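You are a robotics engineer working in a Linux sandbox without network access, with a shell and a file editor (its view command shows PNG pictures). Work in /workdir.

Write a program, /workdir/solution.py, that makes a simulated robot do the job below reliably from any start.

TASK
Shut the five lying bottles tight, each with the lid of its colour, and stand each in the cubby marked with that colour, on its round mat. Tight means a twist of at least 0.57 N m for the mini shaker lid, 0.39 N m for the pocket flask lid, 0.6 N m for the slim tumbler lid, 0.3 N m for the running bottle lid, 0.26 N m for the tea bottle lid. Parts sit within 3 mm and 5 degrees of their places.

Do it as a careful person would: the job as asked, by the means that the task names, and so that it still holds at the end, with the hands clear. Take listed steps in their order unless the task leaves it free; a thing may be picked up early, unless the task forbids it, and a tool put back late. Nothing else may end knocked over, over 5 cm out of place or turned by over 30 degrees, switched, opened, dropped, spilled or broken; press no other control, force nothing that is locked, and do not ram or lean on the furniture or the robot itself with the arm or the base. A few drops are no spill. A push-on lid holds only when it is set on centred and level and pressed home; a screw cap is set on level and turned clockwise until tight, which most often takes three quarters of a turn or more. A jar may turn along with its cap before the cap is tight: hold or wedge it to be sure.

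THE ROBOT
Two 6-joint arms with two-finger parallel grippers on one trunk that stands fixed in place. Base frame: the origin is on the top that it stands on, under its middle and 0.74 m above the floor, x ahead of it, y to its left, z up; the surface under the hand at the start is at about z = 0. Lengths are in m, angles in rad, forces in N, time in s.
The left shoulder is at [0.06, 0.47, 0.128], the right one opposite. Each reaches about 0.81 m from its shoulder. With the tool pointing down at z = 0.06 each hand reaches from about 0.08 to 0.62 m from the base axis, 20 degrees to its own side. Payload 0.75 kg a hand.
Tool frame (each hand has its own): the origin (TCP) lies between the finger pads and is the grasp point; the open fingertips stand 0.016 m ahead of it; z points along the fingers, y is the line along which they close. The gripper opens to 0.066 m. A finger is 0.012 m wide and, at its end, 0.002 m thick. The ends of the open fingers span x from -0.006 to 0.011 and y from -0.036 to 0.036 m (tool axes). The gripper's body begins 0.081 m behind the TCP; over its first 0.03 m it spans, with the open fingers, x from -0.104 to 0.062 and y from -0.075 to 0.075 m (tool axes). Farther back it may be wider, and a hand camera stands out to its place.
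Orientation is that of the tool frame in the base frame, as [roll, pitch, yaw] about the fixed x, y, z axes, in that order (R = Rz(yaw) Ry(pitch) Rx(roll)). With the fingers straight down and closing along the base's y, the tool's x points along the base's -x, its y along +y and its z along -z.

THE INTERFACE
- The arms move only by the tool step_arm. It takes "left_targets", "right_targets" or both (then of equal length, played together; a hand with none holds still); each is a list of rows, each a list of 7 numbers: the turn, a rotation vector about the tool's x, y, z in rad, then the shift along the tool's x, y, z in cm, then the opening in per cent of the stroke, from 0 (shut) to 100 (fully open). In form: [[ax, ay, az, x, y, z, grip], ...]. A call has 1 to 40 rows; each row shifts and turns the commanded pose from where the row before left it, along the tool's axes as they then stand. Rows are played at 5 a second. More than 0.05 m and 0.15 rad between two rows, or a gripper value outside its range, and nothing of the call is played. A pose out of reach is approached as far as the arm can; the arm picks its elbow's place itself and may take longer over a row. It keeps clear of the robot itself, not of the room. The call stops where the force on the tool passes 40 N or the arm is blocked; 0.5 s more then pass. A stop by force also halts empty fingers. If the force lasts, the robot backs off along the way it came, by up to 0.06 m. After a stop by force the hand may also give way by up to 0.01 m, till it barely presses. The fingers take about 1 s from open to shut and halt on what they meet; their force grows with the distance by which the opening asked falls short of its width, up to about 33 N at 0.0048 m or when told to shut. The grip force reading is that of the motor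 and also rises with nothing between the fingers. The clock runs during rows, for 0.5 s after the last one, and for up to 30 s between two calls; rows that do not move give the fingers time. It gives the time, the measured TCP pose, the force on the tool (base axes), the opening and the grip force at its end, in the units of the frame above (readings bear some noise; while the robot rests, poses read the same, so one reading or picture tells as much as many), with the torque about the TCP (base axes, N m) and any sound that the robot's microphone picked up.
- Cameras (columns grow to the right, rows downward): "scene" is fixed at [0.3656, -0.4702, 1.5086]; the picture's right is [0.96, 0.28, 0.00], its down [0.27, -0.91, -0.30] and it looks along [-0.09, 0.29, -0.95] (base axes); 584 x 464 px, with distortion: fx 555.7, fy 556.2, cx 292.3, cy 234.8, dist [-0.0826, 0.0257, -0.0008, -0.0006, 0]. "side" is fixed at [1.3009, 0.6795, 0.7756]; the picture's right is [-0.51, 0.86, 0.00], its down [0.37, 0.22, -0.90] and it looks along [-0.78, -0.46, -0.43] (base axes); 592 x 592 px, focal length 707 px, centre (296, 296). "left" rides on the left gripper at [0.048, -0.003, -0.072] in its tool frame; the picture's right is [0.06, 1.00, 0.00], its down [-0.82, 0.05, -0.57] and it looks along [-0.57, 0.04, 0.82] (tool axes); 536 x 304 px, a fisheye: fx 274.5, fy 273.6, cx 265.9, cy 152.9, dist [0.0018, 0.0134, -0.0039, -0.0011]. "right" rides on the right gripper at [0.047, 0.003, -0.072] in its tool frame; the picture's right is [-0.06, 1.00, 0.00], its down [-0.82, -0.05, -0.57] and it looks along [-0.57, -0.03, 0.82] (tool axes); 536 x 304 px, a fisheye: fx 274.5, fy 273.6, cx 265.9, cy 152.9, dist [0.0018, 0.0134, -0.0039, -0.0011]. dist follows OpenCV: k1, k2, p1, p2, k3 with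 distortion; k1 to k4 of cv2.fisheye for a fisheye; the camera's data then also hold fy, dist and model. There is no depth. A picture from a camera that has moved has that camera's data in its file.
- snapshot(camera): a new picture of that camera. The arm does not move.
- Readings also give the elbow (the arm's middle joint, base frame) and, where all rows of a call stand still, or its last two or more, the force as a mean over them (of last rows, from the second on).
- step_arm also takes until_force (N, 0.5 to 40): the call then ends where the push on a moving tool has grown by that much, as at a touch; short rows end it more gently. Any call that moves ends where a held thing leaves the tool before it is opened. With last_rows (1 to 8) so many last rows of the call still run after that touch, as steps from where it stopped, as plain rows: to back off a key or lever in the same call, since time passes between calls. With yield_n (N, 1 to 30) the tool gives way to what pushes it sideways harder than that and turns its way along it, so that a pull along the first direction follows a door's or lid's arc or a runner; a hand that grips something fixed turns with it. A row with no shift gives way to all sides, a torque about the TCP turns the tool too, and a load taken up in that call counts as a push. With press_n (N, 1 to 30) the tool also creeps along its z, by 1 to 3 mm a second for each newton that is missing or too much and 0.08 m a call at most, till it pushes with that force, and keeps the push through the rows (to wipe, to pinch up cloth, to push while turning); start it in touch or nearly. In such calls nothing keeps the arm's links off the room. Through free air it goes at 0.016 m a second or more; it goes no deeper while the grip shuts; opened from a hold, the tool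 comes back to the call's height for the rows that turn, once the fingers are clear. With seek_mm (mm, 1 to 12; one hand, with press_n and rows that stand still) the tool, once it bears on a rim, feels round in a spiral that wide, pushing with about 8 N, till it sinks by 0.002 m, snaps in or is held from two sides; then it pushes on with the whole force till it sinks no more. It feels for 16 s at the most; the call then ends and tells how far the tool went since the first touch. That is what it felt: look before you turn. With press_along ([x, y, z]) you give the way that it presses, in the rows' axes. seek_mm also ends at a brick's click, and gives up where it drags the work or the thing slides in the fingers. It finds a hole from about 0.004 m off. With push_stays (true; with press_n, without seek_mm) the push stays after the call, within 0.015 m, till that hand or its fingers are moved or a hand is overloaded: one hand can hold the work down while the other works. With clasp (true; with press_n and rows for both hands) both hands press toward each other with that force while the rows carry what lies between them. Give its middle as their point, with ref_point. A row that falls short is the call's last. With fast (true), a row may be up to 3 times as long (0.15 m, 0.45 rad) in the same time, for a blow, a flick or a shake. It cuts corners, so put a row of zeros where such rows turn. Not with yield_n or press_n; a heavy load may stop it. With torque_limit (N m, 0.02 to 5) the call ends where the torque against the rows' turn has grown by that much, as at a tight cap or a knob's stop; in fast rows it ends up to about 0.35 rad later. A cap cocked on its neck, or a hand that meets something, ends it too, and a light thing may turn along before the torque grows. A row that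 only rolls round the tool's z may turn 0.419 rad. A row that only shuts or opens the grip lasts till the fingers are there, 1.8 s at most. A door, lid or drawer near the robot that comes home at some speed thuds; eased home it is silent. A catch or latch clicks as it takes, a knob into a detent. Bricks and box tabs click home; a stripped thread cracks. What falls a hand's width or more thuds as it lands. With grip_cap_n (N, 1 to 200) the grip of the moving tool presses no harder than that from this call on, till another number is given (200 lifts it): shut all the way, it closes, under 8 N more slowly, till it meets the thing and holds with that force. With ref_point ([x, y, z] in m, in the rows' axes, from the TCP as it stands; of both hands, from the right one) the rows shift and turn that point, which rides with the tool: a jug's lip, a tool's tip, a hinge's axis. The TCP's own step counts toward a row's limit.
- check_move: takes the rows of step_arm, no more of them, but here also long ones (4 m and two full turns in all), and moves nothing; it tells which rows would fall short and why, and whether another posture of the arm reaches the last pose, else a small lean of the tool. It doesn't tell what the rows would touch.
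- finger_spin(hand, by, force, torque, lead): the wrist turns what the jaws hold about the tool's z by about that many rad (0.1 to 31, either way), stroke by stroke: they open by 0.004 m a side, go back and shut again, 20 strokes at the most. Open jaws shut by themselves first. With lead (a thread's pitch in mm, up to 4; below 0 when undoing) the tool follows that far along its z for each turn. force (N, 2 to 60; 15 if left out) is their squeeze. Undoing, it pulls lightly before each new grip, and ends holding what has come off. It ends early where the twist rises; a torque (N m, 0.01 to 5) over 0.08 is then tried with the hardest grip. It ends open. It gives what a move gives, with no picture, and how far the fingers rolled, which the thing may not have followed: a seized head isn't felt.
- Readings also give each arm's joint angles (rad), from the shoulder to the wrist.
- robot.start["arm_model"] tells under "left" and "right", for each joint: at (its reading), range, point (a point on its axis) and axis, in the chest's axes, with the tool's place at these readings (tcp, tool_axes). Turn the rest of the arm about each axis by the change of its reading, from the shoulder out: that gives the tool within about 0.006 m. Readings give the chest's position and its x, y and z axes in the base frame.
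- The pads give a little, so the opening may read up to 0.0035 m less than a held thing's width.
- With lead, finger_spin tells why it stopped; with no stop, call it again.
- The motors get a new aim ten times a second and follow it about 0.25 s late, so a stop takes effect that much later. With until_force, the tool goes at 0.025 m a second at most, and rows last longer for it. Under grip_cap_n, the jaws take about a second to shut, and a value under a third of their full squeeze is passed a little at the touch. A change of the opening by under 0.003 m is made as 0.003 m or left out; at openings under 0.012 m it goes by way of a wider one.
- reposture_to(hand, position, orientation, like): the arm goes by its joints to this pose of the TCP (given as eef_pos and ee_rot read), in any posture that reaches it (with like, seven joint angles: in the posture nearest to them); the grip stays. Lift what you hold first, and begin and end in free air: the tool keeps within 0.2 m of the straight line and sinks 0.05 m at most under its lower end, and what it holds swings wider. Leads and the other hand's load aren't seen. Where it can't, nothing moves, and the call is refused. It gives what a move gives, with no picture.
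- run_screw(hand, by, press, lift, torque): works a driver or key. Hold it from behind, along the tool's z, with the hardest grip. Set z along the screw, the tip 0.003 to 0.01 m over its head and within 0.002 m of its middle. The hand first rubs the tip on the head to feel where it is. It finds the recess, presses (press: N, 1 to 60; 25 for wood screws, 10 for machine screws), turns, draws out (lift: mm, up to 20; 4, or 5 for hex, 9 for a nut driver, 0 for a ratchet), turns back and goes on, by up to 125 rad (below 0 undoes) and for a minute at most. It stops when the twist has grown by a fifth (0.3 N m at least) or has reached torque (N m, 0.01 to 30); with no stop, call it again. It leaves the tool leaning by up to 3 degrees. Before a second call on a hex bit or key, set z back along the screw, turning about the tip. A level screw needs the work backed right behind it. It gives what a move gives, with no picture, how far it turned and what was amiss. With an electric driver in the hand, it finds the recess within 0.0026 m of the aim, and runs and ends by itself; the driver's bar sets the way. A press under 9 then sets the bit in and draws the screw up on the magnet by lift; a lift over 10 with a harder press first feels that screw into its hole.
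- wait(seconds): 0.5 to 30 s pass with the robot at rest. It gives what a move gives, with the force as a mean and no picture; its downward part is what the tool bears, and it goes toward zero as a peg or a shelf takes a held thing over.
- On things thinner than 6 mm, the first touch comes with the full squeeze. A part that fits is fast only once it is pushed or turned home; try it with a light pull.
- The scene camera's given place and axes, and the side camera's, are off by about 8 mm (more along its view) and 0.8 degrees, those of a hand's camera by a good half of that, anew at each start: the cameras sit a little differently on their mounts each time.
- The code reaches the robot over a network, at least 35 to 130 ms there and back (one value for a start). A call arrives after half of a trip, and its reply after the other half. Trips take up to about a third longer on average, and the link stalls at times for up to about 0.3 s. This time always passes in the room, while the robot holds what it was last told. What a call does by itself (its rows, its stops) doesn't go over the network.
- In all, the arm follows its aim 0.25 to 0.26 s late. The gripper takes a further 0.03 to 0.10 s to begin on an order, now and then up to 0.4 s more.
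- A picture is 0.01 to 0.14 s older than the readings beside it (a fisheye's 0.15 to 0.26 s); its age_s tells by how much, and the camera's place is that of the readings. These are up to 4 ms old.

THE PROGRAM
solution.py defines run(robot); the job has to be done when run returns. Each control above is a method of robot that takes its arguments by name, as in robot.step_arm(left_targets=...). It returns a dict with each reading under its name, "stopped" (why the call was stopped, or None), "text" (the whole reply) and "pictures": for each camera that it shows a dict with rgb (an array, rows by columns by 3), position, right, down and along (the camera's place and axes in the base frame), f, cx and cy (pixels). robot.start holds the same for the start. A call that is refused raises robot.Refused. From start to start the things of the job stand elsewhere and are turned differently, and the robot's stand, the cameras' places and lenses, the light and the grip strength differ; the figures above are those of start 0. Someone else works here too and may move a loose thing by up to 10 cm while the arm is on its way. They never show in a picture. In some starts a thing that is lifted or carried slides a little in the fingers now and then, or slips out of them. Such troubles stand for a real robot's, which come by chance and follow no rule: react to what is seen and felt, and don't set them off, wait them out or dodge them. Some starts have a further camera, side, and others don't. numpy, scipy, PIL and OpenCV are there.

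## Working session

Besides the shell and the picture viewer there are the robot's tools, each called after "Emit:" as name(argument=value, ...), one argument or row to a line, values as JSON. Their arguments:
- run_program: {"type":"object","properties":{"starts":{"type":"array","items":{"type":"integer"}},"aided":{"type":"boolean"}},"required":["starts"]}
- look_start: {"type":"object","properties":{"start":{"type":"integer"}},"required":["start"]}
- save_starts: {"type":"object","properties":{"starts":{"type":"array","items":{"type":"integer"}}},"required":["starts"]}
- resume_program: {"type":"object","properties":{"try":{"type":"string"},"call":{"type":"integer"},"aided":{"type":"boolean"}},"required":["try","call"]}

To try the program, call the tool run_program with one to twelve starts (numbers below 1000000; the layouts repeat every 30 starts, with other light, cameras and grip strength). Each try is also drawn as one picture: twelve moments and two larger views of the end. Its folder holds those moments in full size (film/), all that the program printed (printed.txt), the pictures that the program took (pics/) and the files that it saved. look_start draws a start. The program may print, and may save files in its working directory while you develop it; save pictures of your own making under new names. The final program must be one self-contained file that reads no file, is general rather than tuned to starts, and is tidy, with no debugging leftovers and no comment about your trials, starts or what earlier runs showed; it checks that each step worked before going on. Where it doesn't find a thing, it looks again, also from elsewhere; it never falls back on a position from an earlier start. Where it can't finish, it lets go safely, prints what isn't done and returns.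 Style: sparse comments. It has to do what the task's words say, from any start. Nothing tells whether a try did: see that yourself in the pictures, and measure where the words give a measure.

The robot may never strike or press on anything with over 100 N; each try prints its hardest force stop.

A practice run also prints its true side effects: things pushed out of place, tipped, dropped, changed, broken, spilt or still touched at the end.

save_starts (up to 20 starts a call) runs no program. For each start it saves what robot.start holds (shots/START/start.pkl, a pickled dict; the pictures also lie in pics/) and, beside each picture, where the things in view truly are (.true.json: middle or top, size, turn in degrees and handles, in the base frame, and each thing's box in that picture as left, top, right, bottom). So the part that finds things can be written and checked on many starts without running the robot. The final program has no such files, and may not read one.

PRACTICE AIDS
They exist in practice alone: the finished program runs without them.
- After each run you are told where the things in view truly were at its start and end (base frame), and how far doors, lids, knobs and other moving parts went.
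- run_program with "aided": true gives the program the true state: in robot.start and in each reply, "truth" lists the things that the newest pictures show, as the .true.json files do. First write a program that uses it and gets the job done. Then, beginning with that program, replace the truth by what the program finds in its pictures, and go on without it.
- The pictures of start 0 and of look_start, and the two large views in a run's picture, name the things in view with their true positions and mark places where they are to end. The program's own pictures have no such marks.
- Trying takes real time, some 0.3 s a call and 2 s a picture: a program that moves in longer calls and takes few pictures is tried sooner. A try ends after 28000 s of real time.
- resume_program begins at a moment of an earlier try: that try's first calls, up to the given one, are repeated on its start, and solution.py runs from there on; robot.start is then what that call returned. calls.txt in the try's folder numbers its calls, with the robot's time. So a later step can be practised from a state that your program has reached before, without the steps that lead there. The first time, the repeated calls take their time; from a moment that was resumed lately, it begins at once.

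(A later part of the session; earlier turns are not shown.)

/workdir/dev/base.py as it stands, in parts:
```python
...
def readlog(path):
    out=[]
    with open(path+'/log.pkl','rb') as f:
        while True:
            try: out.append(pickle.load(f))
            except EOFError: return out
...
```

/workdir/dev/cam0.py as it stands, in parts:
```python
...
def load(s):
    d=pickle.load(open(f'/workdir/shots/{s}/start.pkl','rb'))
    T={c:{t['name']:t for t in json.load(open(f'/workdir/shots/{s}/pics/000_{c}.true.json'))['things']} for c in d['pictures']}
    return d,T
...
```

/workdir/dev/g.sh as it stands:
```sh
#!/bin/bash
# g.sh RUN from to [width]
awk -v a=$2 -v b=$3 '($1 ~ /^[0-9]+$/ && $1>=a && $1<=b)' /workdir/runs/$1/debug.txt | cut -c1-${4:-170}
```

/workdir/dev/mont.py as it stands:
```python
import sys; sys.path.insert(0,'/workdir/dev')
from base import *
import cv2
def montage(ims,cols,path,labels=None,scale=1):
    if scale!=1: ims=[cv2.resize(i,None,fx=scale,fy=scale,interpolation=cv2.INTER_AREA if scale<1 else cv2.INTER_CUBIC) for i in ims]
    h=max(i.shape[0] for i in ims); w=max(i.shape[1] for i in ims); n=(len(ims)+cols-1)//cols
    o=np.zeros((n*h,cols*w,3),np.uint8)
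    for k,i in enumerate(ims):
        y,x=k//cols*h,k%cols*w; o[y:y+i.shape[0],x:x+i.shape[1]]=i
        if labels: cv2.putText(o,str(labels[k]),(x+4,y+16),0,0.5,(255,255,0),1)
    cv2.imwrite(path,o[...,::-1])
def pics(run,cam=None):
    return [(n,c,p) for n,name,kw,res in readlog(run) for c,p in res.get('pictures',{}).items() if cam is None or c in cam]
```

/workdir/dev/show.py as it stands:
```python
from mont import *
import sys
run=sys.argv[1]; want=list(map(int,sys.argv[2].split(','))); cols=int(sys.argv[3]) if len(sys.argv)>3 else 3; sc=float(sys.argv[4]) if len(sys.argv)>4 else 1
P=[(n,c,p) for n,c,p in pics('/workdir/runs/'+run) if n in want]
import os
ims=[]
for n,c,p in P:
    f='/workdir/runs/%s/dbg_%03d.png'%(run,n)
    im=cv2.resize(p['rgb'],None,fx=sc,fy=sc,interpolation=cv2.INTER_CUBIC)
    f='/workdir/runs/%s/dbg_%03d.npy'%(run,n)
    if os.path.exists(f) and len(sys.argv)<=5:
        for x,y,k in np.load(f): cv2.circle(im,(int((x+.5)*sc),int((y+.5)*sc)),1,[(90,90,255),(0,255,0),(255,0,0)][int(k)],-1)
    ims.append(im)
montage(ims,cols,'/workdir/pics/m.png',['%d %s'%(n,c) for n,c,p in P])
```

View /workdir/pics/m.png

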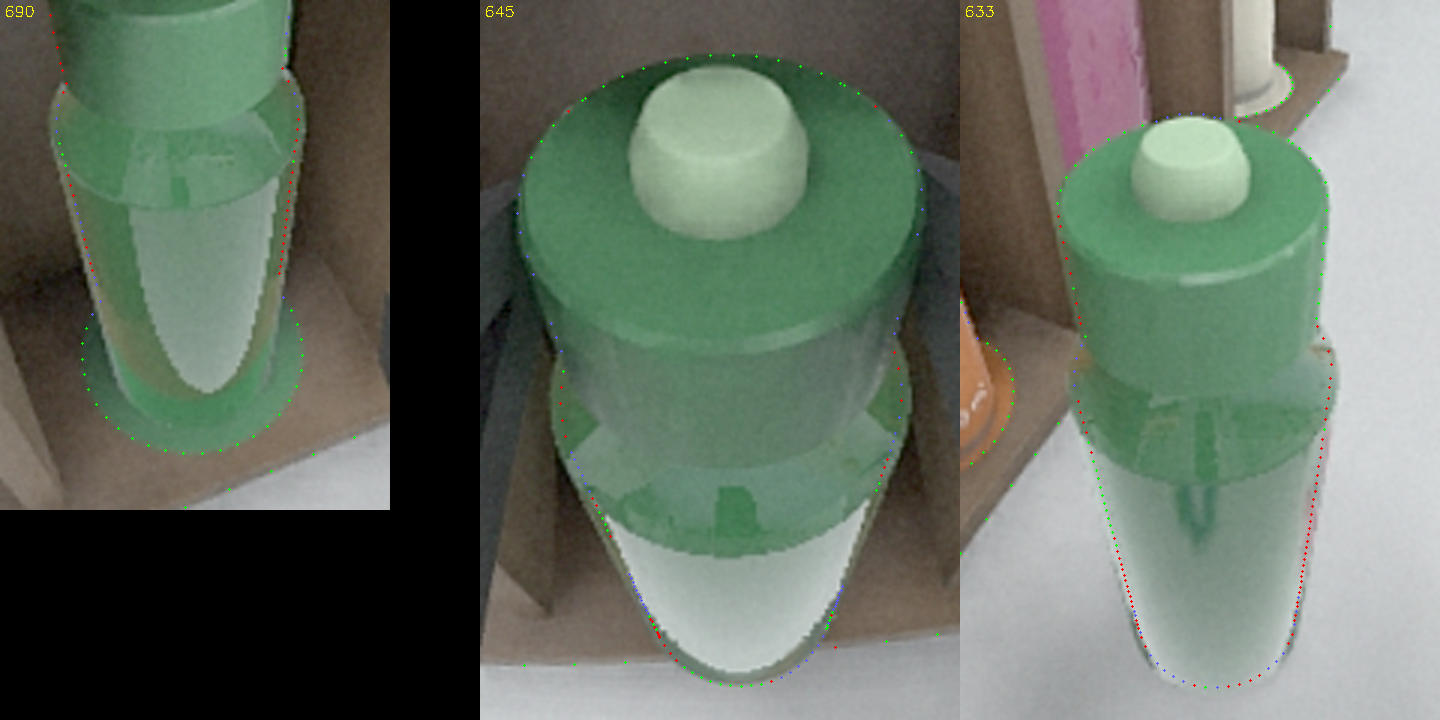

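```bash
cd /workdir/dev; export OMP_NUM_THREADS=1; cat base.py | sed -n 50,78p; cat aid.py; cat > tr.py <<'EOF'
from base import *
import sys
run,name,a,b=sys.argv[1],sys.argv[2],int(sys.argv[3]),int(sys.argv[4])
for n,k,kw,res in readlog('/workdir/runs/'+run):
    if a<=n<=b:
        for t in res.get('truth',[]):
            if t['name']==name: print(n,{k:v for k,v in t.items() if k not in('name','box','handles')})
EOF
python3 tr.py 018_start1 'running bottle' 636 691 | cut -c1-260; ./g.sh 018_start1 645 690 200 | grep glide
```

```text
def meas(r,h): return pose(Rot.from_euler('xyz',r[h+'_ee_rot']).as_matrix(),r[h+'_eef_pos'])
def joints(r,h): return np.delete(np.array(r[h+'_joint angles']),2)
def rows(A,B,g,step=0.03,turn=0.12):
    d=B[:3,3]-A[:3,3]; w=logR(A[:3,:3].T@B[:3,:3]); n=int(max(1,np.ceil(np.linalg.norm(d)/step),np.ceil(np.linalg.norm(w)/turn)))
    return [list(w/n)+list((A[:3,:3]@expR(w*i/n)).T@d/n*100)+[g] for i in range(n)]
def err(A,B): return np.r_[(B[:3,3]-A[:3,3])*1000,np.degrees(logR(B[:3,:3]@A[:3,:3].T))]
class Arm:
    def __init__(s,robot,h): s.r=robot; s.h=h; s.cmd=meas(robot.start,h); s.g=100
    @property
    def T(s): return meas(s.r.last,s.h)
    @property
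    def q(s): return joints(s.r.last,s.h)
    def play(s,R,**kw):
        for i in range(0,len(R),40):
            r=s.r.step_arm(**{s.h+'_targets':R[i:i+40]},**kw)
            if r['stopped']: print('STOP',r['stopped']); break
        return r
    def line(s,T,step=0.03,rest=0,**kw):
        r=s.play(rows(s.cmd,T,s.g,step)+[[0]*6+[s.g]]*rest,**kw); s.cmd=T.copy(); return r
    def jmove(s,T):
        q0=ik(s.h,s.cmd); q0=min(q0,key=lambda q:np.abs(q-s.q).sum()); q1=min(ik(s.h,T),key=lambda q:np.abs(q-q0).sum())
        n=int(np.ceil(np.abs(q1-q0).max()/0.08))+1; R=[]
        for i in range(1,n+1):
            B=fk(s.h,q0+(q1-q0)*i/n); R+=rows(s.cmd,B,s.g,0.048,0.148); s.cmd=B
        return s.play(R+[[0]*6+[s.g]]*2)
    def grip(s,g,n=2,**kw): s.g=g; return s.play([[0]*6+[g]]*n,**kw)
    def snap(s): return s.r.snapshot(camera=s.h)
    def rep(s,tag=''):
        r=s.r.last; print(s.r.n,tag,s.h,'t',r['clock'],'err',err(s.cmd,s.T).round(1),'F',r[s.h+'_contact_force'],'w',r[s.h+'_width'],'q',s.q.round(2))
"""dev world initialised from the truth"""
from core import *
from base import Log
import pickle
np.set_printoptions(precision=2,suppress=True,linewidth=200)
COL={m.name:t for t,m in MODELS.items()}
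def truth_frame(t):
    c=np.array(t['centre'],float)
    if 'lid' in t['name']: return MODELS[COL[t['name'][:-4]]].lid,shift([c[0],c[1],t['foot_top_z'][0]])
    b=MODELS[COL[t['name']]].bottle; T=turn(2,(t['yaw']-90)*DEG)@turn(1,t['tilt']*DEG)
    return b,shift(c-T[:3,2]*b.height/2)@T
def diff(A,B): return np.r_[(B[:3,3]-A[:3,3])*1000,rotvec(B[:3,:3]@A[:3,:3].T)/DEG]
class Aid:
    def __init__(s,robot,rx,ry):
        s.robot=Log(robot); st=s.reading=robot.start; B=s.belief=Belief(); s.arms={h:Arm(s,h) for h in SIDE}; s.cams={}; s.white={}; s.things={}
        for t in st.get('truth',[]):
            sh,T=truth_frame(t); s.things[t['name']]=Frame(B,T,[0,0,.01*('lid' not in t['name']),.0005,.0005,0],shape=sh)
        s.rack=Frame(B,shift([rx,ry,0]),[0,0,.002,.001,.001,0],shape=Rack(['blue','green','orange','pink','cream']))
        for c,p in st['pictures'].items():
            v=View(p); s.white[c]=v.white
            if c in SIDE:
                tool=s.arms[c].tool; s.cams[c]=Frame(B,inverse(read_pose(st,c))@v.stated,[.3*DEG]*3+[.005]*3,tool); S,B.P=fit(v,s.cams[c],[tool])
            else: s.cams[c]=Frame(B,v.stated,[.6*DEG]*3+[.008]*3)
            S,B.P=fit(v,s.cams[c],[s.rack,*s.things.values()])
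    def look(s,c,only=None):
        r=s.robot.snapshot(camera=c); s.truth={t['name']:t for t in r.get('truth',[])}; v=View(r['pictures'][c],s.white[c])
        T0=s.cams[c].T; S,s.belief.P=fit(v,s.cams[c],only or [s.rack,*s.things.values()])
        print(s.robot.n,'look',c,'innov',diff(T0,s.cams[c].T),' '.join('%s%s:%d/%d'%(getattr(t.shape,'tint','rack')[:2],'L'*int(getattr(t.shape,'height',1)<.05),x.support,x.against) for t,x in S.items() if x.support+x.against>8))
        if S: np.save('dbg_%03d.npy'%s.robot.n,np.vstack([np.c_[x.pixels,np.where(x.sure<.3,0,1+(np.abs(x.miss)>1))] for x in S.values()]))
        return S
    def space(s,arm,ignore=()):
        o=s.arms[OTHER[arm.side]]
        return Space(arm.side,arm.width,s.rack,[(t.T,t.shape) for t in s.things.values() if t is not arm.load and t not in ignore],o.spheres(),arm.load and (arm.load.local,arm.load.shape))
    def save(s):
        r=s.robot; s.robot=None; pickle.dump(s,open('w_%03d.pkl'%r.n,'wb')); s.robot=r; print('saved',r.n)
    def tr(s,*names):
        r=s.robot.snapshot(camera='side'); s.truth={t['name']:t for t in r.get('truth',[])}
        return [(t['centre'],t['yaw'],t['tilt'],t['foot_top_z'],{k:v for k,v in t.items() if k not in ('name','centre','yaw','tilt','foot_top_z','size','box')}) for n in names for t in [s.truth.get(n)] if t]
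def resume(robot,run,n):
    w=pickle.load(open('/workdir/runs/%s/w_%03d.pkl'%(run,n),'rb')); w.robot=Log(robot); w.robot.n=n; return w
636 {'centre': [0.352, -0.019, 0.079], 'size': [0.054, 0.053, 0.158], 'yaw': -21.0, 'tilt': 0, 'foot_top_z': [0.0, 0.158]}
637 {'centre': [0.352, -0.018, 0.079], 'size': [0.054, 0.053, 0.158], 'yaw': -21.0, 'tilt': 1, 'foot_top_z': [0.0, 0.159]}
638 {'centre': [0.351, -0.019, 0.1], 'size': [0.054, 0.053, 0.158], 'yaw': -21.0, 'tilt': 1, 'foot_top_z': [0.02, 0.18]}
639 {'centre': [0.351, -0.019, 0.1], 'size': [0.054, 0.053, 0.158], 'yaw': -21.0, 'tilt': 1, 'foot_top_z': [0.02, 0.18]}
640 {'centre': [0.294, -0.156, 0.109], 'size': [0.054, 0.053, 0.158], 'yaw': 19.0, 'tilt': 1, 'foot_top_z': [0.029, 0.188]}
641 {'centre': [0.294, -0.156, 0.109], 'size': [0.054, 0.053, 0.158], 'yaw': 19.0, 'tilt': 1, 'foot_top_z': [0.029, 0.188]}
642 {'centre': [0.282, -0.147, 0.107], 'size': [0.054, 0.053, 0.158], 'yaw': 25.0, 'tilt': 1, 'foot_top_z': [0.028, 0.187]}
643 {'centre': [0.282, -0.147, 0.107], 'size': [0.054, 0.053, 0.158], 'yaw': 25.0, 'tilt': 1, 'foot_top_z': [0.028, 0.187]}
644 {'centre': [0.248, -0.13, 0.1], 'size': [0.054, 0.053, 0.158], 'yaw': 37.0, 'tilt': 1, 'foot_top_z': [0.021, 0.18]}
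645 {'centre': [0.248, -0.13, 0.1], 'size': [0.054, 0.053, 0.158], 'yaw': 37.0, 'tilt': 1, 'foot_top_z': [0.021, 0.18]}
646 {'centre': [0.214, -0.129, 0.095], 'size': [0.054, 0.053, 0.158], 'yaw': 39.0, 'tilt': 1, 'foot_top_z': [0.015, 0.174]}
647 {'centre': [0.214, -0.129, 0.095], 'size': [0.054, 0.053, 0.158], 'yaw': 39.0, 'tilt': 1, 'foot_top_z': [0.015, 0.174]}
648 {'centre': [0.215, -0.128, 0.095], 'size': [0.054, 0.053, 0.158], 'yaw': 39.0, 'tilt': 1, 'foot_top_z': [0.015, 0.174]}
649 {'centre': [0.215, -0.13, 0.091], 'size': [0.054, 0.053, 0.158], 'yaw': 39.0, 'tilt': 1, 'foot_top_z': [0.012, 0.171]}
650 {'centre': [0.216, -0.131, 0.091], 'size': [0.054, 0.053, 0.158], 'yaw': 39.0, 'tilt': 0, 'foot_top_z': [0.012, 0.17]}
651 {'centre': [0.216, -0.131, 0.091], 'size': [0.054, 0.053, 0.158], 'yaw': 39.0, 'tilt': 0, 'foot_top_z': [0.012, 0.17]}
652 {'centre': [0.216, -0.131, 0.091], 'size': [0.054, 0.053, 0.158], 'yaw': 39.0, 'tilt': 0, 'foot_top_z': [0.012, 0.17]}
653 {'centre': [0.216, -0.131, 0.091], 'size': [0.054, 0.053, 0.158], 'yaw': 39.0, 'tilt': 0, 'foot_top_z': [0.012, 0.17]}
654 {'centre': [0.216, -0.131, 0.091], 'size': [0.054, 0.053, 0.158], 'yaw': 39.0, 'tilt': 0, 'foot_top_z': [0.012, 0.17]}
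655 {'centre': [0.216, -0.131, 0.091], 'size': [0.054, 0.053, 0.158], 'yaw': 39.0, 'tilt': 0, 'foot_top_z': [0.012, 0.17]}
656 {'centre': [0.215, -0.13, 0.091], 'size': [0.054, 0.053, 0.158], 'yaw': 38.0, 'tilt': 1, 'foot_top_z': [0.012, 0.171]}
657 {'centre': [0.214, -0.131, 0.094], 'size': [0.054, 0.053, 0.158], 'yaw': 38.0, 'tilt': 1, 'foot_top_z': [0.014, 0.173]}
658 {'centre': [0.214, -0.131, 0.094], 'size': [0.054, 0.053, 0.158], 'yaw': 38.0, 'tilt': 1, 'foot_top_z': [0.014, 0.173]}
659 {'centre': [0.214, -0.129, 0.095], 'size': [0.054, 0.053, 0.158], 'yaw': 39.0, 'tilt': 1, 'foot_top_z': [0.016, 0.175]}
660 {'centre': [0.215, -0.129, 0.091], 'size': [0.054, 0.053, 0.158], 'yaw': 39.0, 'tilt': 1, 'foot_top_z': [0.012, 0.171]}
661 {'centre': [0.215, -0.13, 0.091], 'size': [0.054, 0.053, 0.158], 'yaw': 39.0, 'tilt': 0, 'foot_top_z': [0.012, 0.17]}
662 {'centre': [0.215, -0.13, 0.091], 'size': [0.054, 0.053, 0.158], 'yaw': 39.0, 'tilt': 0, 'foot_top_z': [0.012, 0.17]}
663 {'centre': [0.215, -0.13, 0.091], 'size': [0.054, 0.053, 0.158], 'yaw': 39.0, 'tilt': 0, 'foot_top_z': [0.012, 0.17]}
664 {'centre': [0.215, -0.13, 0.091], 'size': [0.054, 0.053, 0.158], 'yaw': 39.0, 'tilt': 0, 'foot_top_z': [0.012, 0.17]}
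665 {'centre': [0.215, -0.13, 0.091], 'size': [0.054, 0.053, 0.158], 'yaw': 39.0, 'tilt': 0, 'foot_top_z': [0.012, 0.17]}
666 {'centre': [0.215, -0.13, 0.091], 'size': [0.054, 0.053, 0.158], 'yaw': 39.0, 'tilt': 0, 'foot_top_z': [0.012, 0.17]}
667 {'centre': [0.215, -0.13, 0.091], 'size': [0.054, 0.053, 0.158], 'yaw': 39.0, 'tilt': 0, 'foot_top_z': [0.012, 0.17]}
668 {'centre': [0.215, -0.129, 0.091], 'size': [0.054, 0.053, 0.158], 'yaw': 39.0, 'tilt': 1, 'foot_top_z': [0.012, 0.171]}
669 {'centre': [0.216, -0.13, 0.093], 'size': [0.054, 0.053, 0.158], 'yaw': 39.0, 'tilt': 1, 'foot_top_z': [0.013, 0.172]}
670 {'centre': [0.216, -0.13, 0.093], 'size': [0.054, 0.053, 0.158], 'yaw': 39.0, 'tilt': 1, 'foot_top_z': [0.013, 0.172]}
671 {'centre': [0.214, -0.128, 0.096], 'size': [0.054, 0.053, 0.158], 'yaw': 39.0, 'tilt': 1, 'foot_top_z': [0.017, 0.175]}
672 {'centre': [0.215, -0.128, 0.092], 'size': [0.054, 0.053, 0.158], 'yaw': 39.0, 'tilt': 1, 'foot_top_z': [0.012, 0.171]}
673 {'centre': [0.217, -0.129, 0.091], 'size': [0.054, 0.053, 0.158], 'yaw': 39.0, 'tilt': 0, 'foot_top_z': [0.012, 0.17]}
674 {'centre': [0.217, -0.129, 0.091], 'size': [0.054, 0.053, 0.158], 'yaw': 39.0, 'tilt': 0, 'foot_top_z': [0.012, 0.17]}
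675 {'centre': [0.217, -0.129, 0.091], 'size': [0.054, 0.053, 0.158], 'yaw': 39.0, 'tilt': 0, 'foot_top_z': [0.012, 0.17]}
676 {'centre': [0.217, -0.129, 0.091], 'size': [0.054, 0.053, 0.158], 'yaw': 39.0, 'tilt': 0, 'foot_top_z': [0.012, 0.17]}
677 {'centre': [0.217, -0.129, 0.091], 'size': [0.054, 0.053, 0.158], 'yaw': 39.0, 'tilt': 0, 'foot_top_z': [0.012, 0.17]}
678 {'centre': [0.217, -0.129, 0.091], 'size': [0.054, 0.053, 0.158], 'yaw': 39.0, 'tilt': 0, 'foot_top_z': [0.012, 0.17]}
679 {'centre': [0.217, -0.129, 0.091], 'size': [0.054, 0.053, 0.158], 'yaw': 39.0, 'tilt': 0, 'foot_top_z': [0.012, 0.17]}
680 {'centre': [0.217, -0.128, 0.091], 'size': [0.054, 0.053, 0.158], 'yaw': 39.0, 'tilt': 1, 'foot_top_z': [0.012, 0.171]}
681 {'centre': [0.217, -0.129, 0.093], 'size': [0.054, 0.053, 0.158], 'yaw': 39.0, 'tilt': 1, 'foot_top_z': [0.013, 0.173]}
682 {'centre': [0.217, -0.129, 0.093], 'size': [0.054, 0.053, 0.158], 'yaw': 39.0, 'tilt': 1, 'foot_top_z': [0.014, 0.173]}
683 {'centre': [0.215, -0.128, 0.095], 'size': [0.054, 0.053, 0.158], 'yaw': 39.0, 'tilt': 1, 'foot_top_z': [0.016, 0.175]}
684 {'centre': [0.215, -0.128, 0.092], 'size': [0.054, 0.053, 0.158], 'yaw': 39.0, 'tilt': 1, 'foot_top_z': [0.012, 0.171]}
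685 {'centre': [0.217, -0.129, 0.091], 'size': [0.054, 0.053, 0.158], 'yaw': 39.0, 'tilt': 0, 'foot_top_z': [0.012, 0.17]}
686 {'centre': [0.217, -0.129, 0.091], 'size': [0.054, 0.053, 0.158], 'yaw': 39.0, 'tilt': 0, 'foot_top_z': [0.012, 0.17]}
687 {'centre': [0.217, -0.129, 0.091], 'size': [0.054, 0.053, 0.158], 'yaw': 39.0, 'tilt': 0, 'foot_top_z': [0.012, 0.17]}
688 {'centre': [0.217, -0.129, 0.091], 'size': [0.054, 0.053, 0.158], 'yaw': 39.0, 'tilt': 0, 'foot_top_z': [0.012, 0.17]}
689 {'centre': [0.217, -0.129, 0.091], 'size': [0.054, 0.053, 0.158], 'yaw': 39.0, 'tilt': 0, 'foot_top_z': [0.012, 0.17]}
690 {'centre': [0.217, -0.129, 0.091], 'size': [0.054, 0.053, 0.158], 'yaw': 39.0, 'tilt': 0, 'foot_top_z': [0.012, 0.17]}
691 {'centre': [0.217, -0.129, 0.091], 'size': [0.054, 0.053, 0.158], 'yaw': 39.0, 'tilt': 0, 'foot_top_z': [0.012, 0.17]}
648   glide r [ 0.1 -0.1  0.3  0.2 -0.   0.4] q3 1.42
649   glide r [ 0.4 -1.6  2.8  0.2  0.2  0. ] q3 1.43
655   glide r [-0.2  0.   0.8  0.3 -0.3 -0. ] q3 1.43
657   glide r [-0.8 -0.1 -1.5 -0.5  0.4 -0.2] q3 1.43
659   glide r [-0.3 -0.5  0.1 -0.3  0.1 -0.1] q3 1.42
660   glide r [ 0.1 -0.   2.6 -0.1 -0.3  0.1] q3 1.42
666   glide r [-1.   0.1  0.4 -0.3  0.3 -0.1] q3 1.43
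667   glide r [-0.9  0.1  0.2 -0.   0.3  0.1] q3 1.42
669   glide r [ 0.1 -0.4 -2.4 -0.2  0.1  0.1] q3 1.42
671   glide r [-0.5  0.5  1.3 -0.2  0.  -0.1] q3 1.42
672   glide r [ 0.   0.4  3.   0.1 -0.4  0.2] q3 1.42
678   glide r [-1.3 -0.1  0.6  0.3  0.2 -0.2] q3 1.42
679   glide r [-0.7  0.3 -0.3  0.2  0.3 -0.1] q3 1.41
681   glide r [ 0.4 -0.5 -2.3 -0.2  0.   0.1] q3 1.41
683   glide r [ 0.6  0.3  1.2 -0.1  0.1  0. ] q3 1.41
684   glide r [-0.1 -0.1  3.4  0.2 -0.2  0.2] q3 1.42
```

```bash
cd /workdir/dev; export OMP_NUM_THREADS=1; python3 - <<'EOF'
import json,glob,collections
S=collections.defaultdict(collections.Counter)
for f in glob.glob('/workdir/shots/*/pics/*scene*.true.json'):
    d=json.load(open(f))
    for t in (d if isinstance(d,list) else d.get('things',d)):
        S[t['name']][tuple(t.get('size',()))]+=1
for k,v in S.items(): print(k,v.most_common(3))
EOF
./g.sh 018_start2 470 520 210 | grep -v glide; echo; ./g.sh 018_start4 40 100 210
```

```text
mini shaker [((0.056, 0.055, 0.145), 40)]
pocket flask [((0.048, 0.047, 0.158), 40)]
slim tumbler [((0.055, 0.054, 0.135), 40)]
running bottle [((0.054, 0.053, 0.158), 40)]
tea bottle [((0.052, 0.051, 0.15), 40)]
mini shaker lid [((0.057, 0.056, 0.029), 40)]
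pocket flask lid [((0.048, 0.047, 0.032), 40)]
slim tumbler lid [((0.056, 0.055, 0.027), 40)]
running bottle lid [((0.044, 0.043, 0.035), 40)]
tea bottle lid [((0.051, 0.05, 0.028), 40)]
471 > release left
474 look left d1.2 gr:21/0(2,-0,-2) piL:85/0(-2,0,0) 
474 > next_step
474 shutting 0.017314561778383974
474 STEP shut mini shaker right 814.3
474 > pick left piL
476 look left d0.9 gr:28/0(2,-0,-2) piL:87/0(-1,1,0) 
478 look left d0.4 gr:19/0(2,-0,-2) piL:93/0(-0,1,0) 
482 look left d0.3 gr:20/0(2,-0,-2) piL:57/0(0,1,0) 
482 > close_on left piL
490 look left d0.1 gr:19/0(2,-0,-2) piL*:92/0(-0,0,-0) 
491 > pick right pi
493 look right d0.9 pi:90/0(7,-2,-1) 
495 look right d0.3 pi:98/1(7,-2,-1) 
497 look right d0.8 pi:64/2(7,-2,-1) 
497 > close_on right pi
502 look right d0.0 pi*:67/1(8,-1,-1) 
502 > stand right
504 look right d0.3 pi*:6/24(2,6,2|2d) gr:21/2(2,-0,-2) piL*:14/0(3,-0,0) 
505 look right d0.1 pi*:5/23(2,6,2|2d) gr:19/4(2,-0,-2) piL*:14/0(3,-1,0) 
505 Setback: the mini shaker is not where it should be
505 Traceback (most recent call last):
505 > let_go
505 > put_aside left
505 Setback: no place for the mini shaker lid
505 Traceback (most recent call last):
505 > let_go
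505 > put_aside left
505 Setback: no place for the mini shaker lid
505 Traceback (most recent call last):
505 > let_go
505 > put_aside left
505 Setback: no place for the mini shaker lid
505 Traceback (most recent call last):
505 > let_go
505 > put_aside left

40   glide l [ 1.   0.9 -0.5  0.2 -0.2 -0.1] q3 1.84
41 look left d0.2 bl:83/0(1,4,-0) gr:15/1(0,4,-1) 
41 > close_on left bl
42   glide l [-0.6  0.2 -1.2  0.2 -0.  -0.3] q3 1.84
43   glide l [-2.4 -0.8 -0.8 -0.1  0.5 -0.3] q3 1.84
44   glide l [-1.1 -1.2 -0.1 -0.2  0.3 -0.3] q3 1.84
45   glide l [ 1.4 -0.6 -0.3  0.1 -0.5  0.2] q3 1.84
46   glide l [-0.  -0.1  0.1  0.1 -0.   0.3] q3 1.84
48   glide l [-3.2  1.3 -3.9  0.3  0.9 -0. ] q3 1.82
49 look left d0.9 bl*:68/0(1,3,0) gr:40/0(0,4,-1) 
49 > stand left
51 look left d1.3 pi:11/8(6,3,-1) bl*:48/0(4,4,-0) cr:8/0(4,3,0) or:16/0(5,4,-0) blL*:26/0(5,4,-0) 
52   glide l [ 2.3 -0.9  2.5  0.  -0.4  0.2] q3 1.59
53   glide l [ 0.7 -0.5  2.3 -0.6 -0.2 -0.1] q3 1.59
53 > release left
55 look left d0.6 pi:17/0(6,3,-1) bl:66/0(4,4,0) cr:19/2(3,3,0) blL*:13/0(5,6,-1) 
55 > close_on left bl
56   glide l [-0.9 -0.3 -1.1 -0.3  0.2  0.1] q3 1.59
57   glide l [-1.5  0.2 -1.8  0.  -0.1 -0.3] q3 1.59
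58   glide l [-0.3 -0.6  0.6 -0.1 -0.  -0.3] q3 1.59
59 > set_on right bl blL
61 look right d1.1 rack:25/1 pi:7/7(6,3,-1) bl*:11/0(4,5,-1) cr:18/0(4,3,0) or:15/0(4,4,-0) blL*:84/0(4,4,-0) grL:9/0(3,4,0) 
62   glide r [ 1.4  0.2 -0.1 -0.1  0.2  0.3] q3 0.61
63 look right d1.0 rack:25/0 pi:9/7(6,3,-1) bl*:24/0(4,4,-0) cr:11/0(4,3,0) or:15/0(4,4,-0) blL*:81/3(5,4,-0) 
64   glide r [-0.2  1.8 -2.7 -0.   0.1 -0.3] q3 0.63
65   glide r [ 0.5  0.7 -1.6 -0.3 -0.1 -0.3] q3 0.63
66   glide r [-0.   0.  -0.2 -0.1 -0.2 -0. ] q3 0.64
67 look right d1.9 rack:25/0 pi:9/6(6,3,-1) bl*:19/0(3,4,-1) cr:11/0(4,3,0) or:14/0(4,4,-0) blL*:82/0(4,4,-1) 
68   glide r [-0.5  0.1  1.1  0.1  0.1  0. ] q3 0.63
69   glide r [-0.2  0.3  0.8  0.2  0.   0. ] q3 0.63
70   glide r [ 0.5 -0.9  3.3  0.2 -0.4  0.2] q3 0.71
71 > screw right blS
72 stroke 1.25 0.19894794484362524 None
75   glide r [ 4.4 -5.7 -4.7 -1.2  0.2  0.1] q3 0.92
76   glide r [-0.8 -1.7 -3.3 -0.7  0.2  0.1] q3 0.92
77   glide r [-0.5 -0.  -0.8 -0.   0.  -0.1] q3 0.92
78 Setback: the right hand did not get hold of the pocket flask lid
78 Traceback (most recent call last):
78 > let_go
80 > release left
83 > survey
84 look scene d5.5 pi:42/4(6,6,-1) blS:44/2(-66,-167,-0|179d) cr:16/8(-1,43,0|21d) gr:42/7(1,4,-1) or:33/3(4,6,-0) piL:23/0(-0,6,0) crL:16/6(1,3,0) grL:20/2(0,5,0) orL:49/6(0,4,0) 
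86 look left d0.2 rack:9/0 blS:16/0(-61,-162,-0|178d) gr:38/0(-1,3,-1) crL:27/0(1,3,0) grL:21/0(1,3,0) orL:9/0(0,4,0) 
88 look left d1.2 cr:9/6(-3,36,0|19d) gr:40/0(-1,4,-1) piL:30/0(1,5,0) crL:31/0(1,4,0) grL:23/1(1,4,0) orL:27/0(0,4,0) 
90 look left d0.5 rack:146/1 pi:36/0(6,6,-1) blS:21/6(-62,-160,-0|179d) cr:31/2(5,4,0) or:25/1(4,6,-0) crL:33/2(1,3,0) grL:26/1(2,4,0) 
93 look right d1.0 rack:9/0 pi:82/0(5,4,-1) blS:36/0(-63,-160,-0|179d) cr:28/5(5,4,0) or:52/0(4,3,-0) 
95 look right d0.4 pi:55/0(5,3,-1) cr:43/0(5,4,0) or:46/2(4,3,-0) piL:28/0(2,4,0) crL:18/0(1,3,0) grL:19/0(2,4,0) orL:56/0(1,4,0) 
97 look right d1.0 rack:167/0 pi:10/0(6,3,-1) blS:33/2(-62,-160,-0|179d) cr:55/0(5,4,0) gr:28/0(0,4,-1) or:27/3(5,3,-0) crL:23/0(2,3,0) grL:20/0(2,4,0) orL:46/0(1,4,0) 
98 > next_step
98 shutting -1
98 STEP move pocket flask left 220.4
98 > pick left blS
100 look left d1.0 rack:26/3 blS:53/9(-62,-163,-0|179d) piL:10/0(2,4,0) grL:17/0(2,4,0) 
```

```bash
cd /workdir/dev; export OMP_NUM_THREADS=1; cat > tr.py <<'EOF'
from base import *
import sys
run,names,a,b=sys.argv[1],sys.argv[2].split(','),int(sys.argv[3]),int(sys.argv[4]); last=None
for n,k,kw,res in readlog('/workdir/runs/'+run):
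    if a<=n<=b:
        o=[]
        for t in res.get('truth',[]):
            if t['name'] in names: o.append('%s y%d t%d z%s'%([int(round(1000*c)) for c in t['centre']],t['yaw'],t['tilt'],[int(round(1000*c)) for c in t['foot_top_z']]))
        h='left' if 'left_targets' in kw else 'right' if 'right_targets' in kw else None
        x='' if not h else '%s w%.1f F%s Tq%s %s %s'%(h[0],res[h+'_width']*1000,np.round(res[h+'_contact_force']).astype(int).tolist(),res[h+'_ft_torque'],res['stopped'] or '',res.get('sound') or '')
        if x or o!=last: print(n,' | '.join(o) if o!=last else '=',x)
        last=o
EOF
python3 tr.py 018_start4 'pocket flask,pocket flask lid' 55 86; python3 show.py 018_start4 63,67,84,93 2 1
```

```text
55 [338, -25, 79] y-21 t0 z[0, 158] | [412, -307, 178] y92 t0 z[162, 194] 
56 = l w65.9 F[1, 0, -5] Tq[-0.16, 0.01, -0.04]  
57 = l w65.9 F[-2, 1, -5] Tq[-0.01, -0.13, 0.14]  
58 = l w65.9 F[-1, 1, -5] Tq[-0.16, -0.02, -0.06]  
59 = l w44.9 F[0, -2, 0] Tq[-0.15, 0.02, -0.05]  
60 [339, -25, 81] y-21 t0 z[1, 160] | [326, -64, 189] y72 t1 z[173, 206] r w46.8 F[-8, -12, -7] Tq[0.11, -0.13, 0.09]  
62 [339, -25, 81] y-21 t0 z[2, 160] | [339, -25, 185] y72 t1 z[168, 201] r w46.8 F[-10, -16, -7] Tq[0.14, -0.02, 0.14]  
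64 [339, -25, 81] y-21 t0 z[2, 160] | [338, -23, 180] y72 t1 z[163, 196] r w46.8 F[7, 9, 1] Tq[0.09, -0.04, 0.15]  
65 [340, -25, 81] y-21 t0 z[2, 161] | [338, -24, 181] y72 t0 z[165, 197] r w46.8 F[5, 9, 0] Tq[0.08, -0.05, -0.08]  
66 [340, -25, 82] y-21 t0 z[2, 161] | [338, -25, 183] y72 t1 z[167, 199] r w46.8 F[12, 19, 6] Tq[-0.13, 0.04, -0.17]  
68 [340, -25, 82] y-21 t0 z[3, 161] | [337, -24, 183] y72 t0 z[166, 199] r w46.8 F[-11, -16, -7] Tq[0.02, -0.08, -0.08]  
69 [340, -25, 82] y-21 t0 z[3, 161] | [337, -24, 182] y72 t1 z[166, 199] r w46.8 F[1, 2, 1] Tq[0.12, -0.06, -0.01]  
70 [340, -25, 82] y-21 t0 z[3, 161] | [338, -25, 173] y72 t1 z[156, 189] r w46.8 F[8, 13, 5] Tq[-0.14, 0.0, -0.15]  
71 [336, -27, 80] y-20 t1 z[0, 159] | [335, -29, 165] y76 t1 z[148, 181] r w47.2 F[8, 21, 11] Tq[0.29, -0.04, -0.58]  
72 [334, -28, 80] y-21 t2 z[0, 160] | [334, -31, 164] y4 t2 z[147, 181] r w47.2 F[-5, -1, 1] Tq[0.45, -0.73, 0.17]  
73 [340, -24, 81] y-20 t1 z[1, 160] | [340, -26, 165] y4 t1 z[148, 182] r w65.9 F[2, 1, 4] Tq[0.15, 0.0, 0.12]  
74 [329, -18, 92] y-23 t47 z[20, 164] | [304, -74, 151] y25 t47 z[116, 186] r w65.5 F[3, 8, 2] Tq[-0.08, 0.11, -0.37]  
75 [349, -8, 94] y-21 t46 z[21, 166] | [326, -64, 153] y61 t46 z[123, 183] r w65.9 F[4, 6, -1] Tq[0.12, -0.06, 0.09]  
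76 [349, -8, 94] y-21 t46 z[21, 166] | [326, -64, 153] y61 t46 z[124, 183] r w65.9 F[5, 7, 0] Tq[-0.12, 0.05, 0.12]  
77 = r w65.9 F[1, 1, -4] Tq[0.11, 0.04, 0.03]  
78 [345, -10, 93] y-21 t46 z[21, 166] | [322, -66, 152] y66 t46 z[124, 181] r w0.0 F[4, 7, -1] Tq[0.05, -0.12, 0.04]  
79 [345, -10, 93] y-21 t46 z[21, 166] | [322, -66, 153] y65 t46 z[124, 182] r w65.9 F[2, 4, -1] Tq[-0.02, 0.01, 0.01]  
80 [347, -9, 94] y-21 t46 z[22, 167] | [324, -66, 154] y66 t46 z[125, 182] r w65.9 F[6, -1, 5] Tq[-0.05, 0.04, 0.03]  
81 [319, -46, 24] y-22 t90 z[-9, 57] | [287, -125, 24] y158 t90 z[-8, 57] l w65.5 F[4, -4, -4] Tq[-0.03, -0.08, -0.13]  
82 = l w65.5 F[4, -3, -5] Tq[-0.01, -0.05, -0.12]  
83 = l w65.5 F[6, 1, 6] Tq[-0.11, 0.06, -0.1]  
85 = l w65.5 F[-9, 4, -4] Tq[0.06, -0.05, -0.09]  
```

View /workdir/pics/m.png

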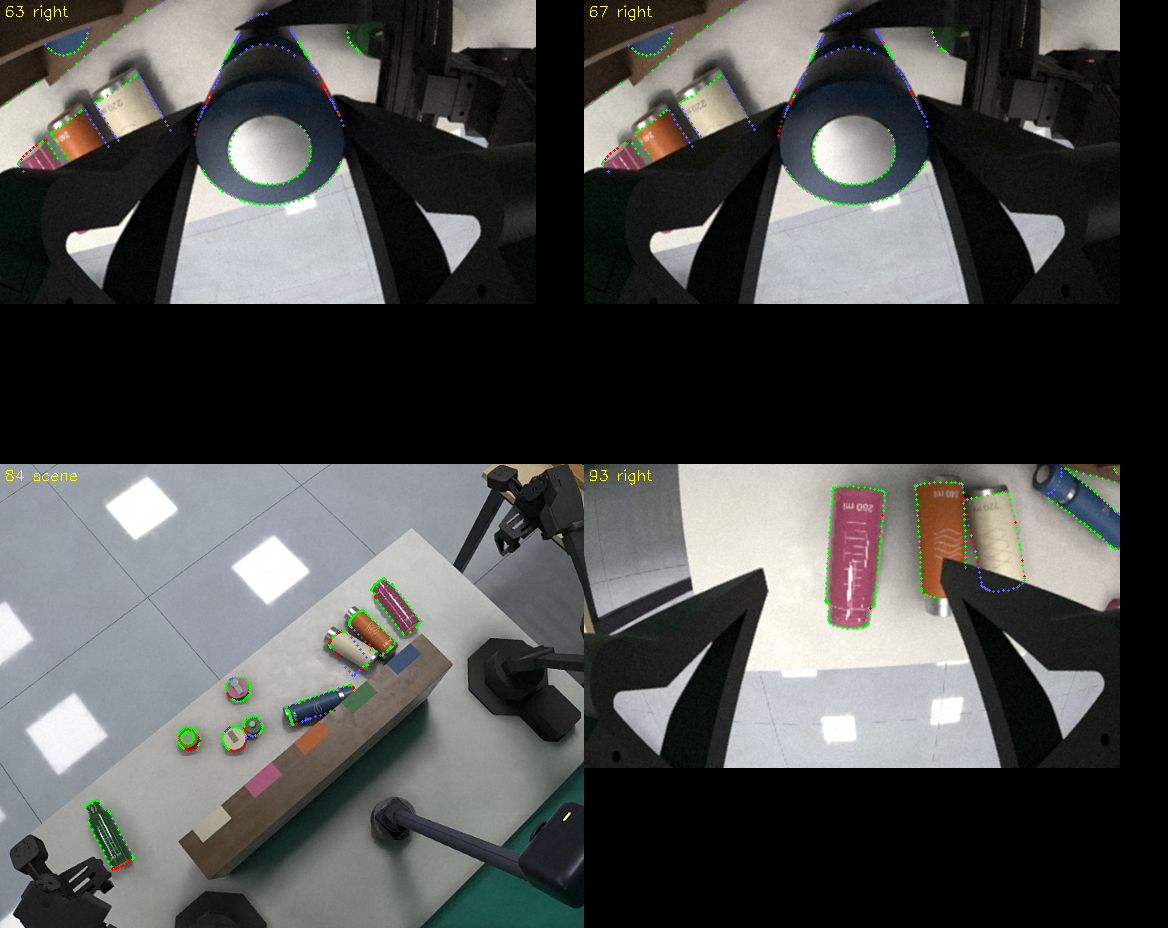

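```bash
cd /workdir/dev; export OMP_NUM_THREADS=1; cat > rd.py <<'EOF'
from base import *
import sys
run,a,b=sys.argv[1],int(sys.argv[2]),int(sys.argv[3])
for n,k,kw,res in readlog('/workdir/runs/'+run):
    if a<=n<=b and k=='step_arm':
        h='left' if 'left_targets' in kw else 'right'; R=np.array(kw[h+'_targets'])
        print(n,h[0],len(R),'t%.1f'%res['clock'],'L',(np.array(res['left_eef_pos'])*1000).round(1),'R',(np.array(res['right_eef_pos'])*1000).round(1),np.degrees(res[h+'_ee_rot']).round(1),'sum',R[:,:6].sum(0).round(2),{k:v for k,v in kw.items() if 'targets' not in k} or '')
        if len(sys.argv)>4: print('   ',res['text'][:int(sys.argv[4])].replace('\n',' '))
EOF
python3 rd.py 018_start4 55 78; python3 rd.py 018_start4 71 71 400
```

```text
56 l 3 t113.5 L [339.9 -25.2 104.6] R [ 413.4 -308.8  186.8] [-178.2   81.    72.1] sum [-0.01  0.    0.03 -1.47  0.32 -0.05] 
57 l 3 t114.7 L [339.3 -24.6 103.9] R [ 413.4 -308.9  186.8] [-178.9   80.6   71.1] sum [-0.01  0.01  0.   -0.05  0.31 -0.34] 
58 l 3 t115.9 L [340.5 -25.4 106.4] R [ 413.4 -308.9  186.9] [-178.2   80.7   71.8] sum [-0.01 -0.   -0.   -0.2   0.17 -0.06] 
59 l 1 t117.6 L [340.8 -25.8 106.8] R [ 413.4 -308.9  186.9] [-178.7   80.7   71.4] sum [0. 0. 0. 0. 0. 0.] 
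60 r 20 t123.5 L [341.7 -25.6 108. ] R [329.3 -66.3 196.6] [-178.2    0.6  158.1] sum [-0.04  0.06  0.37 18.22 17.11 -5.34] 
62 r 6 t125.7 L [342.  -25.6 108.4] R [342.7 -26.6 191.8] [-178.6    0.9  158.2] sum [-0.01 -0.01  0.    0.34  4.08  0.42] 
64 r 3 t127.2 L [342.1 -25.5 108.7] R [341.  -24.8 186.7] [-178.5    1.3  157.9] sum [-0.01 -0.01 -0.    0.18 -0.19 -0.47] 
65 r 3 t128.4 L [342.2 -25.5 108.9] R [341.7 -26.  188. ] [-178.4    1.6  157.9] sum [-0.   -0.   -0.   -0.43 -0.23 -0.24] 
66 r 3 t129.5 L [342.3 -25.5 109.1] R [341.2 -26.6 190. ] [-178.6    1.6  158.1] sum [-0.    0.01 -0.01  0.05 -0.08 -0.15] 
68 r 3 t131.1 L [342.2 -25.5 109.2] R [340.1 -26.4 190. ] [-178.4    1.2  158.2] sum [ 0.02  0.01 -0.    0.1   0.25  1.04] 
69 r 3 t132.2 L [342.3 -25.4 109.4] R [340.5 -26.1 189.8] [-178.5    1.3  158.2] sum [ 0.01 -0.   -0.    0.04 -0.06  0.3 ] 
70 r 6 t134.0 L [342.1 -25.3 109.2] R [341.8 -27.5 180. ] [-178.7    1.8  158.4] sum [-0.02 -0.01 -0.    0.08 -0.17  0.08] 
71 r 2 t151.7 L [338.3 -28.4 106.9] R [338.5 -32.4 170.5] [178.4   1.5 161.5] sum [0. 0. 0. 0. 0. 0.] {'press_n': 6, 'seek_mm': 5}
72 r 11 t155.3 L [336.6 -29.6 107.3] R [337.8 -34.  170. ] [177.8  -0.9  89.8] sum [ 0.    0.    1.28 -0.   -0.06  0.16] {'torque_limit': 0.15}
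73 r 1 t156.3 L [342.9 -25.3 108.2] R [345.6 -43.9 166.5] [178.4   0.6  88.3] sum [0. 0. 0. 0. 0. 0.] 
74 r 10 t158.8 L [324.9 -34.4 107.8] R [347.8 -41.7 167.6] [-178.     0.3  -92.9] sum [ 0.    0.   -3.15  0.    0.    0.  ] 
75 r 5 t160.4 L [344.7 -24.1 109.1] R [329.8 -42.6 167.5] [-178.4   -3.   -91.5] sum [ 0.01  0.02 -0.01 -0.28  1.96 -1.53] 
76 r 4 t161.8 L [344.7 -24.2 109.3] R [324.5 -38.4 168.9] [-178.4   -2.4  -91.5] sum [ 0.   -0.02  0.   -0.54  0.43 -0.49] 
77 r 3 t162.9 L [344.7 -24.2 109.5] R [324.7 -36.5 171.5] [-178.2   -1.6  -91.7] sum [ 0.   -0.01  0.01 -0.06 -0.27 -0.32] 
78 r 1 t164.5 L [340.8 -26.3 109. ] R [325.1 -35.9 174.8] [-177.9   -1.   -91.6] sum [0. 0. 0. 0. 0. 0.] 
71 r 2 t151.7 L [338.3 -28.4 106.9] R [338.5 -32.4 170.5] [178.4   1.5 161.5] sum [0. 0. 0. 0. 0. 0.] {'press_n': 6, 'seek_mm': 5}
    clock: 151.7 left_eef_pos: [0.3383, -0.0284, 0.1069] left_ee_rot: [-3.119, 1.4, 1.244] left_contact_force: [-1.6, -5.2, -5.4] left_mean force: [0.27, -1.15, -4.71] left_ft_torque: [0.05, 0.0, 0.23] left_width: 0.0449 left_gripper_force: 32.6 left_joint angles: [0.737, 0.663, 0.0, 1.58, 1.677, 1.161, -2.227] left_elbow: [0.2321, 0.3142, 0.328] right_eef_pos: [0.3385, -0.0324, 0.1705] right_ee_rot: 
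```

```bash
cd /workdir/dev; export OMP_NUM_THREADS=1; cat > so.py <<'EOF'
from base import *
import sys,re
for run in sys.argv[1].split(','):
    L={n:(k,kw,res) for n,k,kw,res in readlog('/workdir/runs/'+run)}
    lines=open('/workdir/runs/%s/debug.txt'%run).read().split('\n')
    names={'bl':'pocket flask','gr':'running bottle','or':'tea bottle','pi':'mini shaker','cr':'slim tumbler'}
    for l in lines:
        m=re.match(r'(\d+) > screw (\w+) (\w\w)',l)
        if m:
            n=int(m.group(1)); nm=names[m.group(3)]; o=[]
            for k in (n-2,n-1,n,n+1):
                if k not in L: continue
                T={t['name']:t for t in L[k][2].get('truth',[])}
                if nm in T and nm+' lid' in T:
                    b,d=T[nm],T[nm+' lid']; o.append('%s(%d,%d d%d t%d,%d)'%('SEEK'*('seek_mm' in L[k][1]),round(1000*(d['centre'][0]-b['centre'][0])),round(1000*(d['centre'][1]-b['centre'][1])),round(1000*(b['foot_top_z'][1]-d['foot_top_z'][0])),b['tilt'],d['tilt']))
            print(run,n,m.group(3),*o)
EOF
python3 so.py 017_start0,018_start1,018_start2,018_start4,018_start6; python3 rd.py 018_start4 71 71 2000 | cut -c700-; ./g.sh 018_start6 545 650 190 | grep -v glide
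```

```text
017_start0 70 bl (2,1 d-13 t0,1) (1,1 d-6 t0,0) (1,1 d9 t1,1) (1,0 d11 t1,1)
017_start0 186 pi (1,0 d-2 t0,3) (0,-1 d6 t0,2) SEEK(-1,2 d11 t1,1) (-2,-1 d13 t2,2)
017_start0 304 cr (-1,-3 d-6 t0,2) (-1,-1 d-5 t0,2) (-1,0 d7 t0,2) (-1,0 d8 t0,2)
017_start0 439 or (-2,0 d-6 t0,1) (-1,0 d-5 t0,1) (1,-1 d5 t0,1) (-1,0 d10 t1,1)
018_start1 72 pi (-2,0 d-9 t0,1) (-1,-3 d0 t0,2) SEEK(-1,0 d10 t0,3) (-1,0 d11 t0,4)
018_start1 175 or (-1,-1 d-6 t0,1) (0,-1 d5 t0,1) SEEK(0,0 d10 t0,0) (-1,-1 d12 t1,1)
018_start1 310 bl (1,-1 d-4 t0,0) (1,-1 d-4 t0,0) (1,0 d7 t0,0) (0,-1 d8 t0,0)
018_start1 429 cr (0,-2 d-5 t0,3) (-1,2 d-5 t0,3) (-1,0 d7 t0,2) (0,0 d9 t0,2)
018_start1 597 gr (-9,5 d-8 t1,6) (-9,3 d-9 t1,6) (-6,3 d1 t1,6) (-6,2 d3 t1,6)
018_start2 67 bl (-2,1 d-3 t0,0) (-2,0 d-5 t0,0) (0,1 d7 t0,0) (0,0 d9 t0,1)
018_start2 173 cr (-2,-2 d-11 t0,2) (-1,-3 d1 t0,2) SEEK(1,1 d10 t0,3) (-1,0 d10 t0,3)
018_start2 370 or (1,0 d-7 t0,0) (0,-1 d-6 t0,1) (-1,0 d6 t0,1) (0,-2 d12 t2,2)
018_start4 71 bl (-3,1 d-5 t0,1) (-2,0 d5 t0,1) SEEK(-1,-2 d11 t1,1) (0,-3 d13 t2,2)
018_start4 143 bl (0,0 d180 t180,180) (0,0 d180 t180,180) (0,0 d180 t180,180) (0,0 d180 t180,180)
018_start4 266 pi (0,-1 d-6 t0,1) (1,-3 d0 t0,1) SEEK(0,0 d10 t0,0) (-2,-1 d12 t1,1)
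018_start4 438 gr (-2,6 d-10 t0,4) (-2,6 d-10 t0,4) (-2,3 d3 t0,4) (-2,3 d3 t0,4)
018_start6 68 pi (-2,-1 d-8 t0,1) (-1,-1 d2 t0,1) SEEK(0,0 d10 t0,0) (-1,-1 d12 t1,1)
018_start6 184 or (-1,-1 d-8 t0,1) (-2,0 d-8 t0,1) (-1,0 d4 t0,1) (-1,0 d5 t0,1)
018_start6 332 bl (-1,0 d-5 t0,1) (-1,0 d-5 t0,1) (0,1 d6 t0,1) (0,-1 d11 t1,1)
018_start6 446 cr (-2,-1 d-5 t0,2) (-1,-2 d2 t0,3) SEEK(-1,0 d11 t1,1) (-3,-2 d15 t3,3)

 joints allow a turn about the tool's z of: [1.745, -4.363] the right tool went since the first touch: [-0.0031, -0.0039, -0.0017] chest position: [-0.0001, 0.0001, 0.128] chest axes: [[1.0, 0.0, 0.0], [0.0, 1.0, 0.0], [0.0, 0.0, 1.0]]
549 look left d0.0 gr*:67/9(-6,0,3|2d) 
549 > stand left
551 look left d1.1 gr*:38/5(-5,-8,6|3d) 
553 > release left
555 look left d2.1 gr:69/2(-8,0,0) 
555 > close_on left gr
558 > set_on right gr grL
560 look right d0.0 gr*:20/20(-7,1,-0) grL*:52/7(-6,-0,0) 
562 look right d0.9 gr*:47/4(-3,-12,7|7d) grL*:46/2(-6,-1,-0) 
567 look right d0.7 gr*:61/0(1,-24,14|13d) grL*:43/6(-6,-2,3|7d) 
567 Setback: the right arm cannot go straight there
567 Traceback (most recent call last):
567 > let_go
567 > put_aside right
567 > stand right
569 look right d0.4 rack:24/2 grL*:69/10(-6,2,3|7d) 
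571 > release right
574 look right d0.4 rack:37/9 grL:49/0(-7,-2,0) 
576 Setback: the right arm was stopped: stopped in row 19 (right hand): the arm was blocked (hand on the other arm); the commanded pose is now the measured one
576 Traceback (most recent call last):
576 > let_go
578 > put_aside left
578 > stand left
581 look left d0.1 gr*:20/6(-27,7,-2|11d) 
583 > release left
586 look left d1.3 gr:56/5(-6,-2,0) 
588 > survey
589 look scene d1.2 gr:29/10(-7,-3,0) grL:28/0(-7,-1,0) 
591 look left d0.4 gr:13/3(-6,-4,0) grL:14/0(-7,-1,0) 
593 look left d0.0  
595 look left d1.0 rack:109/0 grL:30/0(-7,-2,0) 
598 look right d0.4 grL:12/0(-7,-2,0) 
600 look right d0.0  
602 look right d0.6 rack:129/1 grL:28/0(-7,-2,0) 
603 > next_step
603 shutting 0.00869531094571234
603 STEP shut running bottle left 1096.5
603 > pick right grL
605 look right d1.1 grL:60/4(-7,-2,0) 
607 look right d0.4 grL:61/5(-7,-2,0) 
610 look right d0.3 grL:63/4(-7,-1,0) 
610 > close_on right grL
613 Setback: the right arm was stopped: stopped in row 4 (right hand): the arm was blocked (forearm on something outside); the commanded pose is now the measured one
613 Traceback (most recent call last):
613 > let_go
617 > survey
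618 look scene d0.4 gr:29/11(-7,-3,0) grL:28/0(-7,-1,0) 
620 look left d0.4 gr:15/3(-6,-4,0) grL:14/0(-7,-1,0) 
622 look left d0.0  
624 look left d1.1 rack:105/0 grL:30/0(-7,-1,0) 
627 look right d0.2 grL:14/0(-7,-1,0) 
629 look right d0.0  
631 look right d0.5 rack:130/0 grL:29/0(-7,-1,0) 
632 > next_step
632 shutting 0.008642454718606592
632 STEP shut running bottle left 1153.2
632 > pick right grL
634 look right d0.7 grL:59/3(-7,-1,0) 
636 look right d0.3 grL:56/4(-7,-2,0) 
639 look right d0.5 grL:59/3(-7,-1,0) 
639 > close_on right grL
643 Setback: the right arm was stopped: stopped in row 4 (right hand): the arm was blocked (forearm on something outside); the commanded pose is now the measured one
643 Traceback (most recent call last):
643 > let_go
646 Not done: the running bottle is not shut and in its cubby.
```

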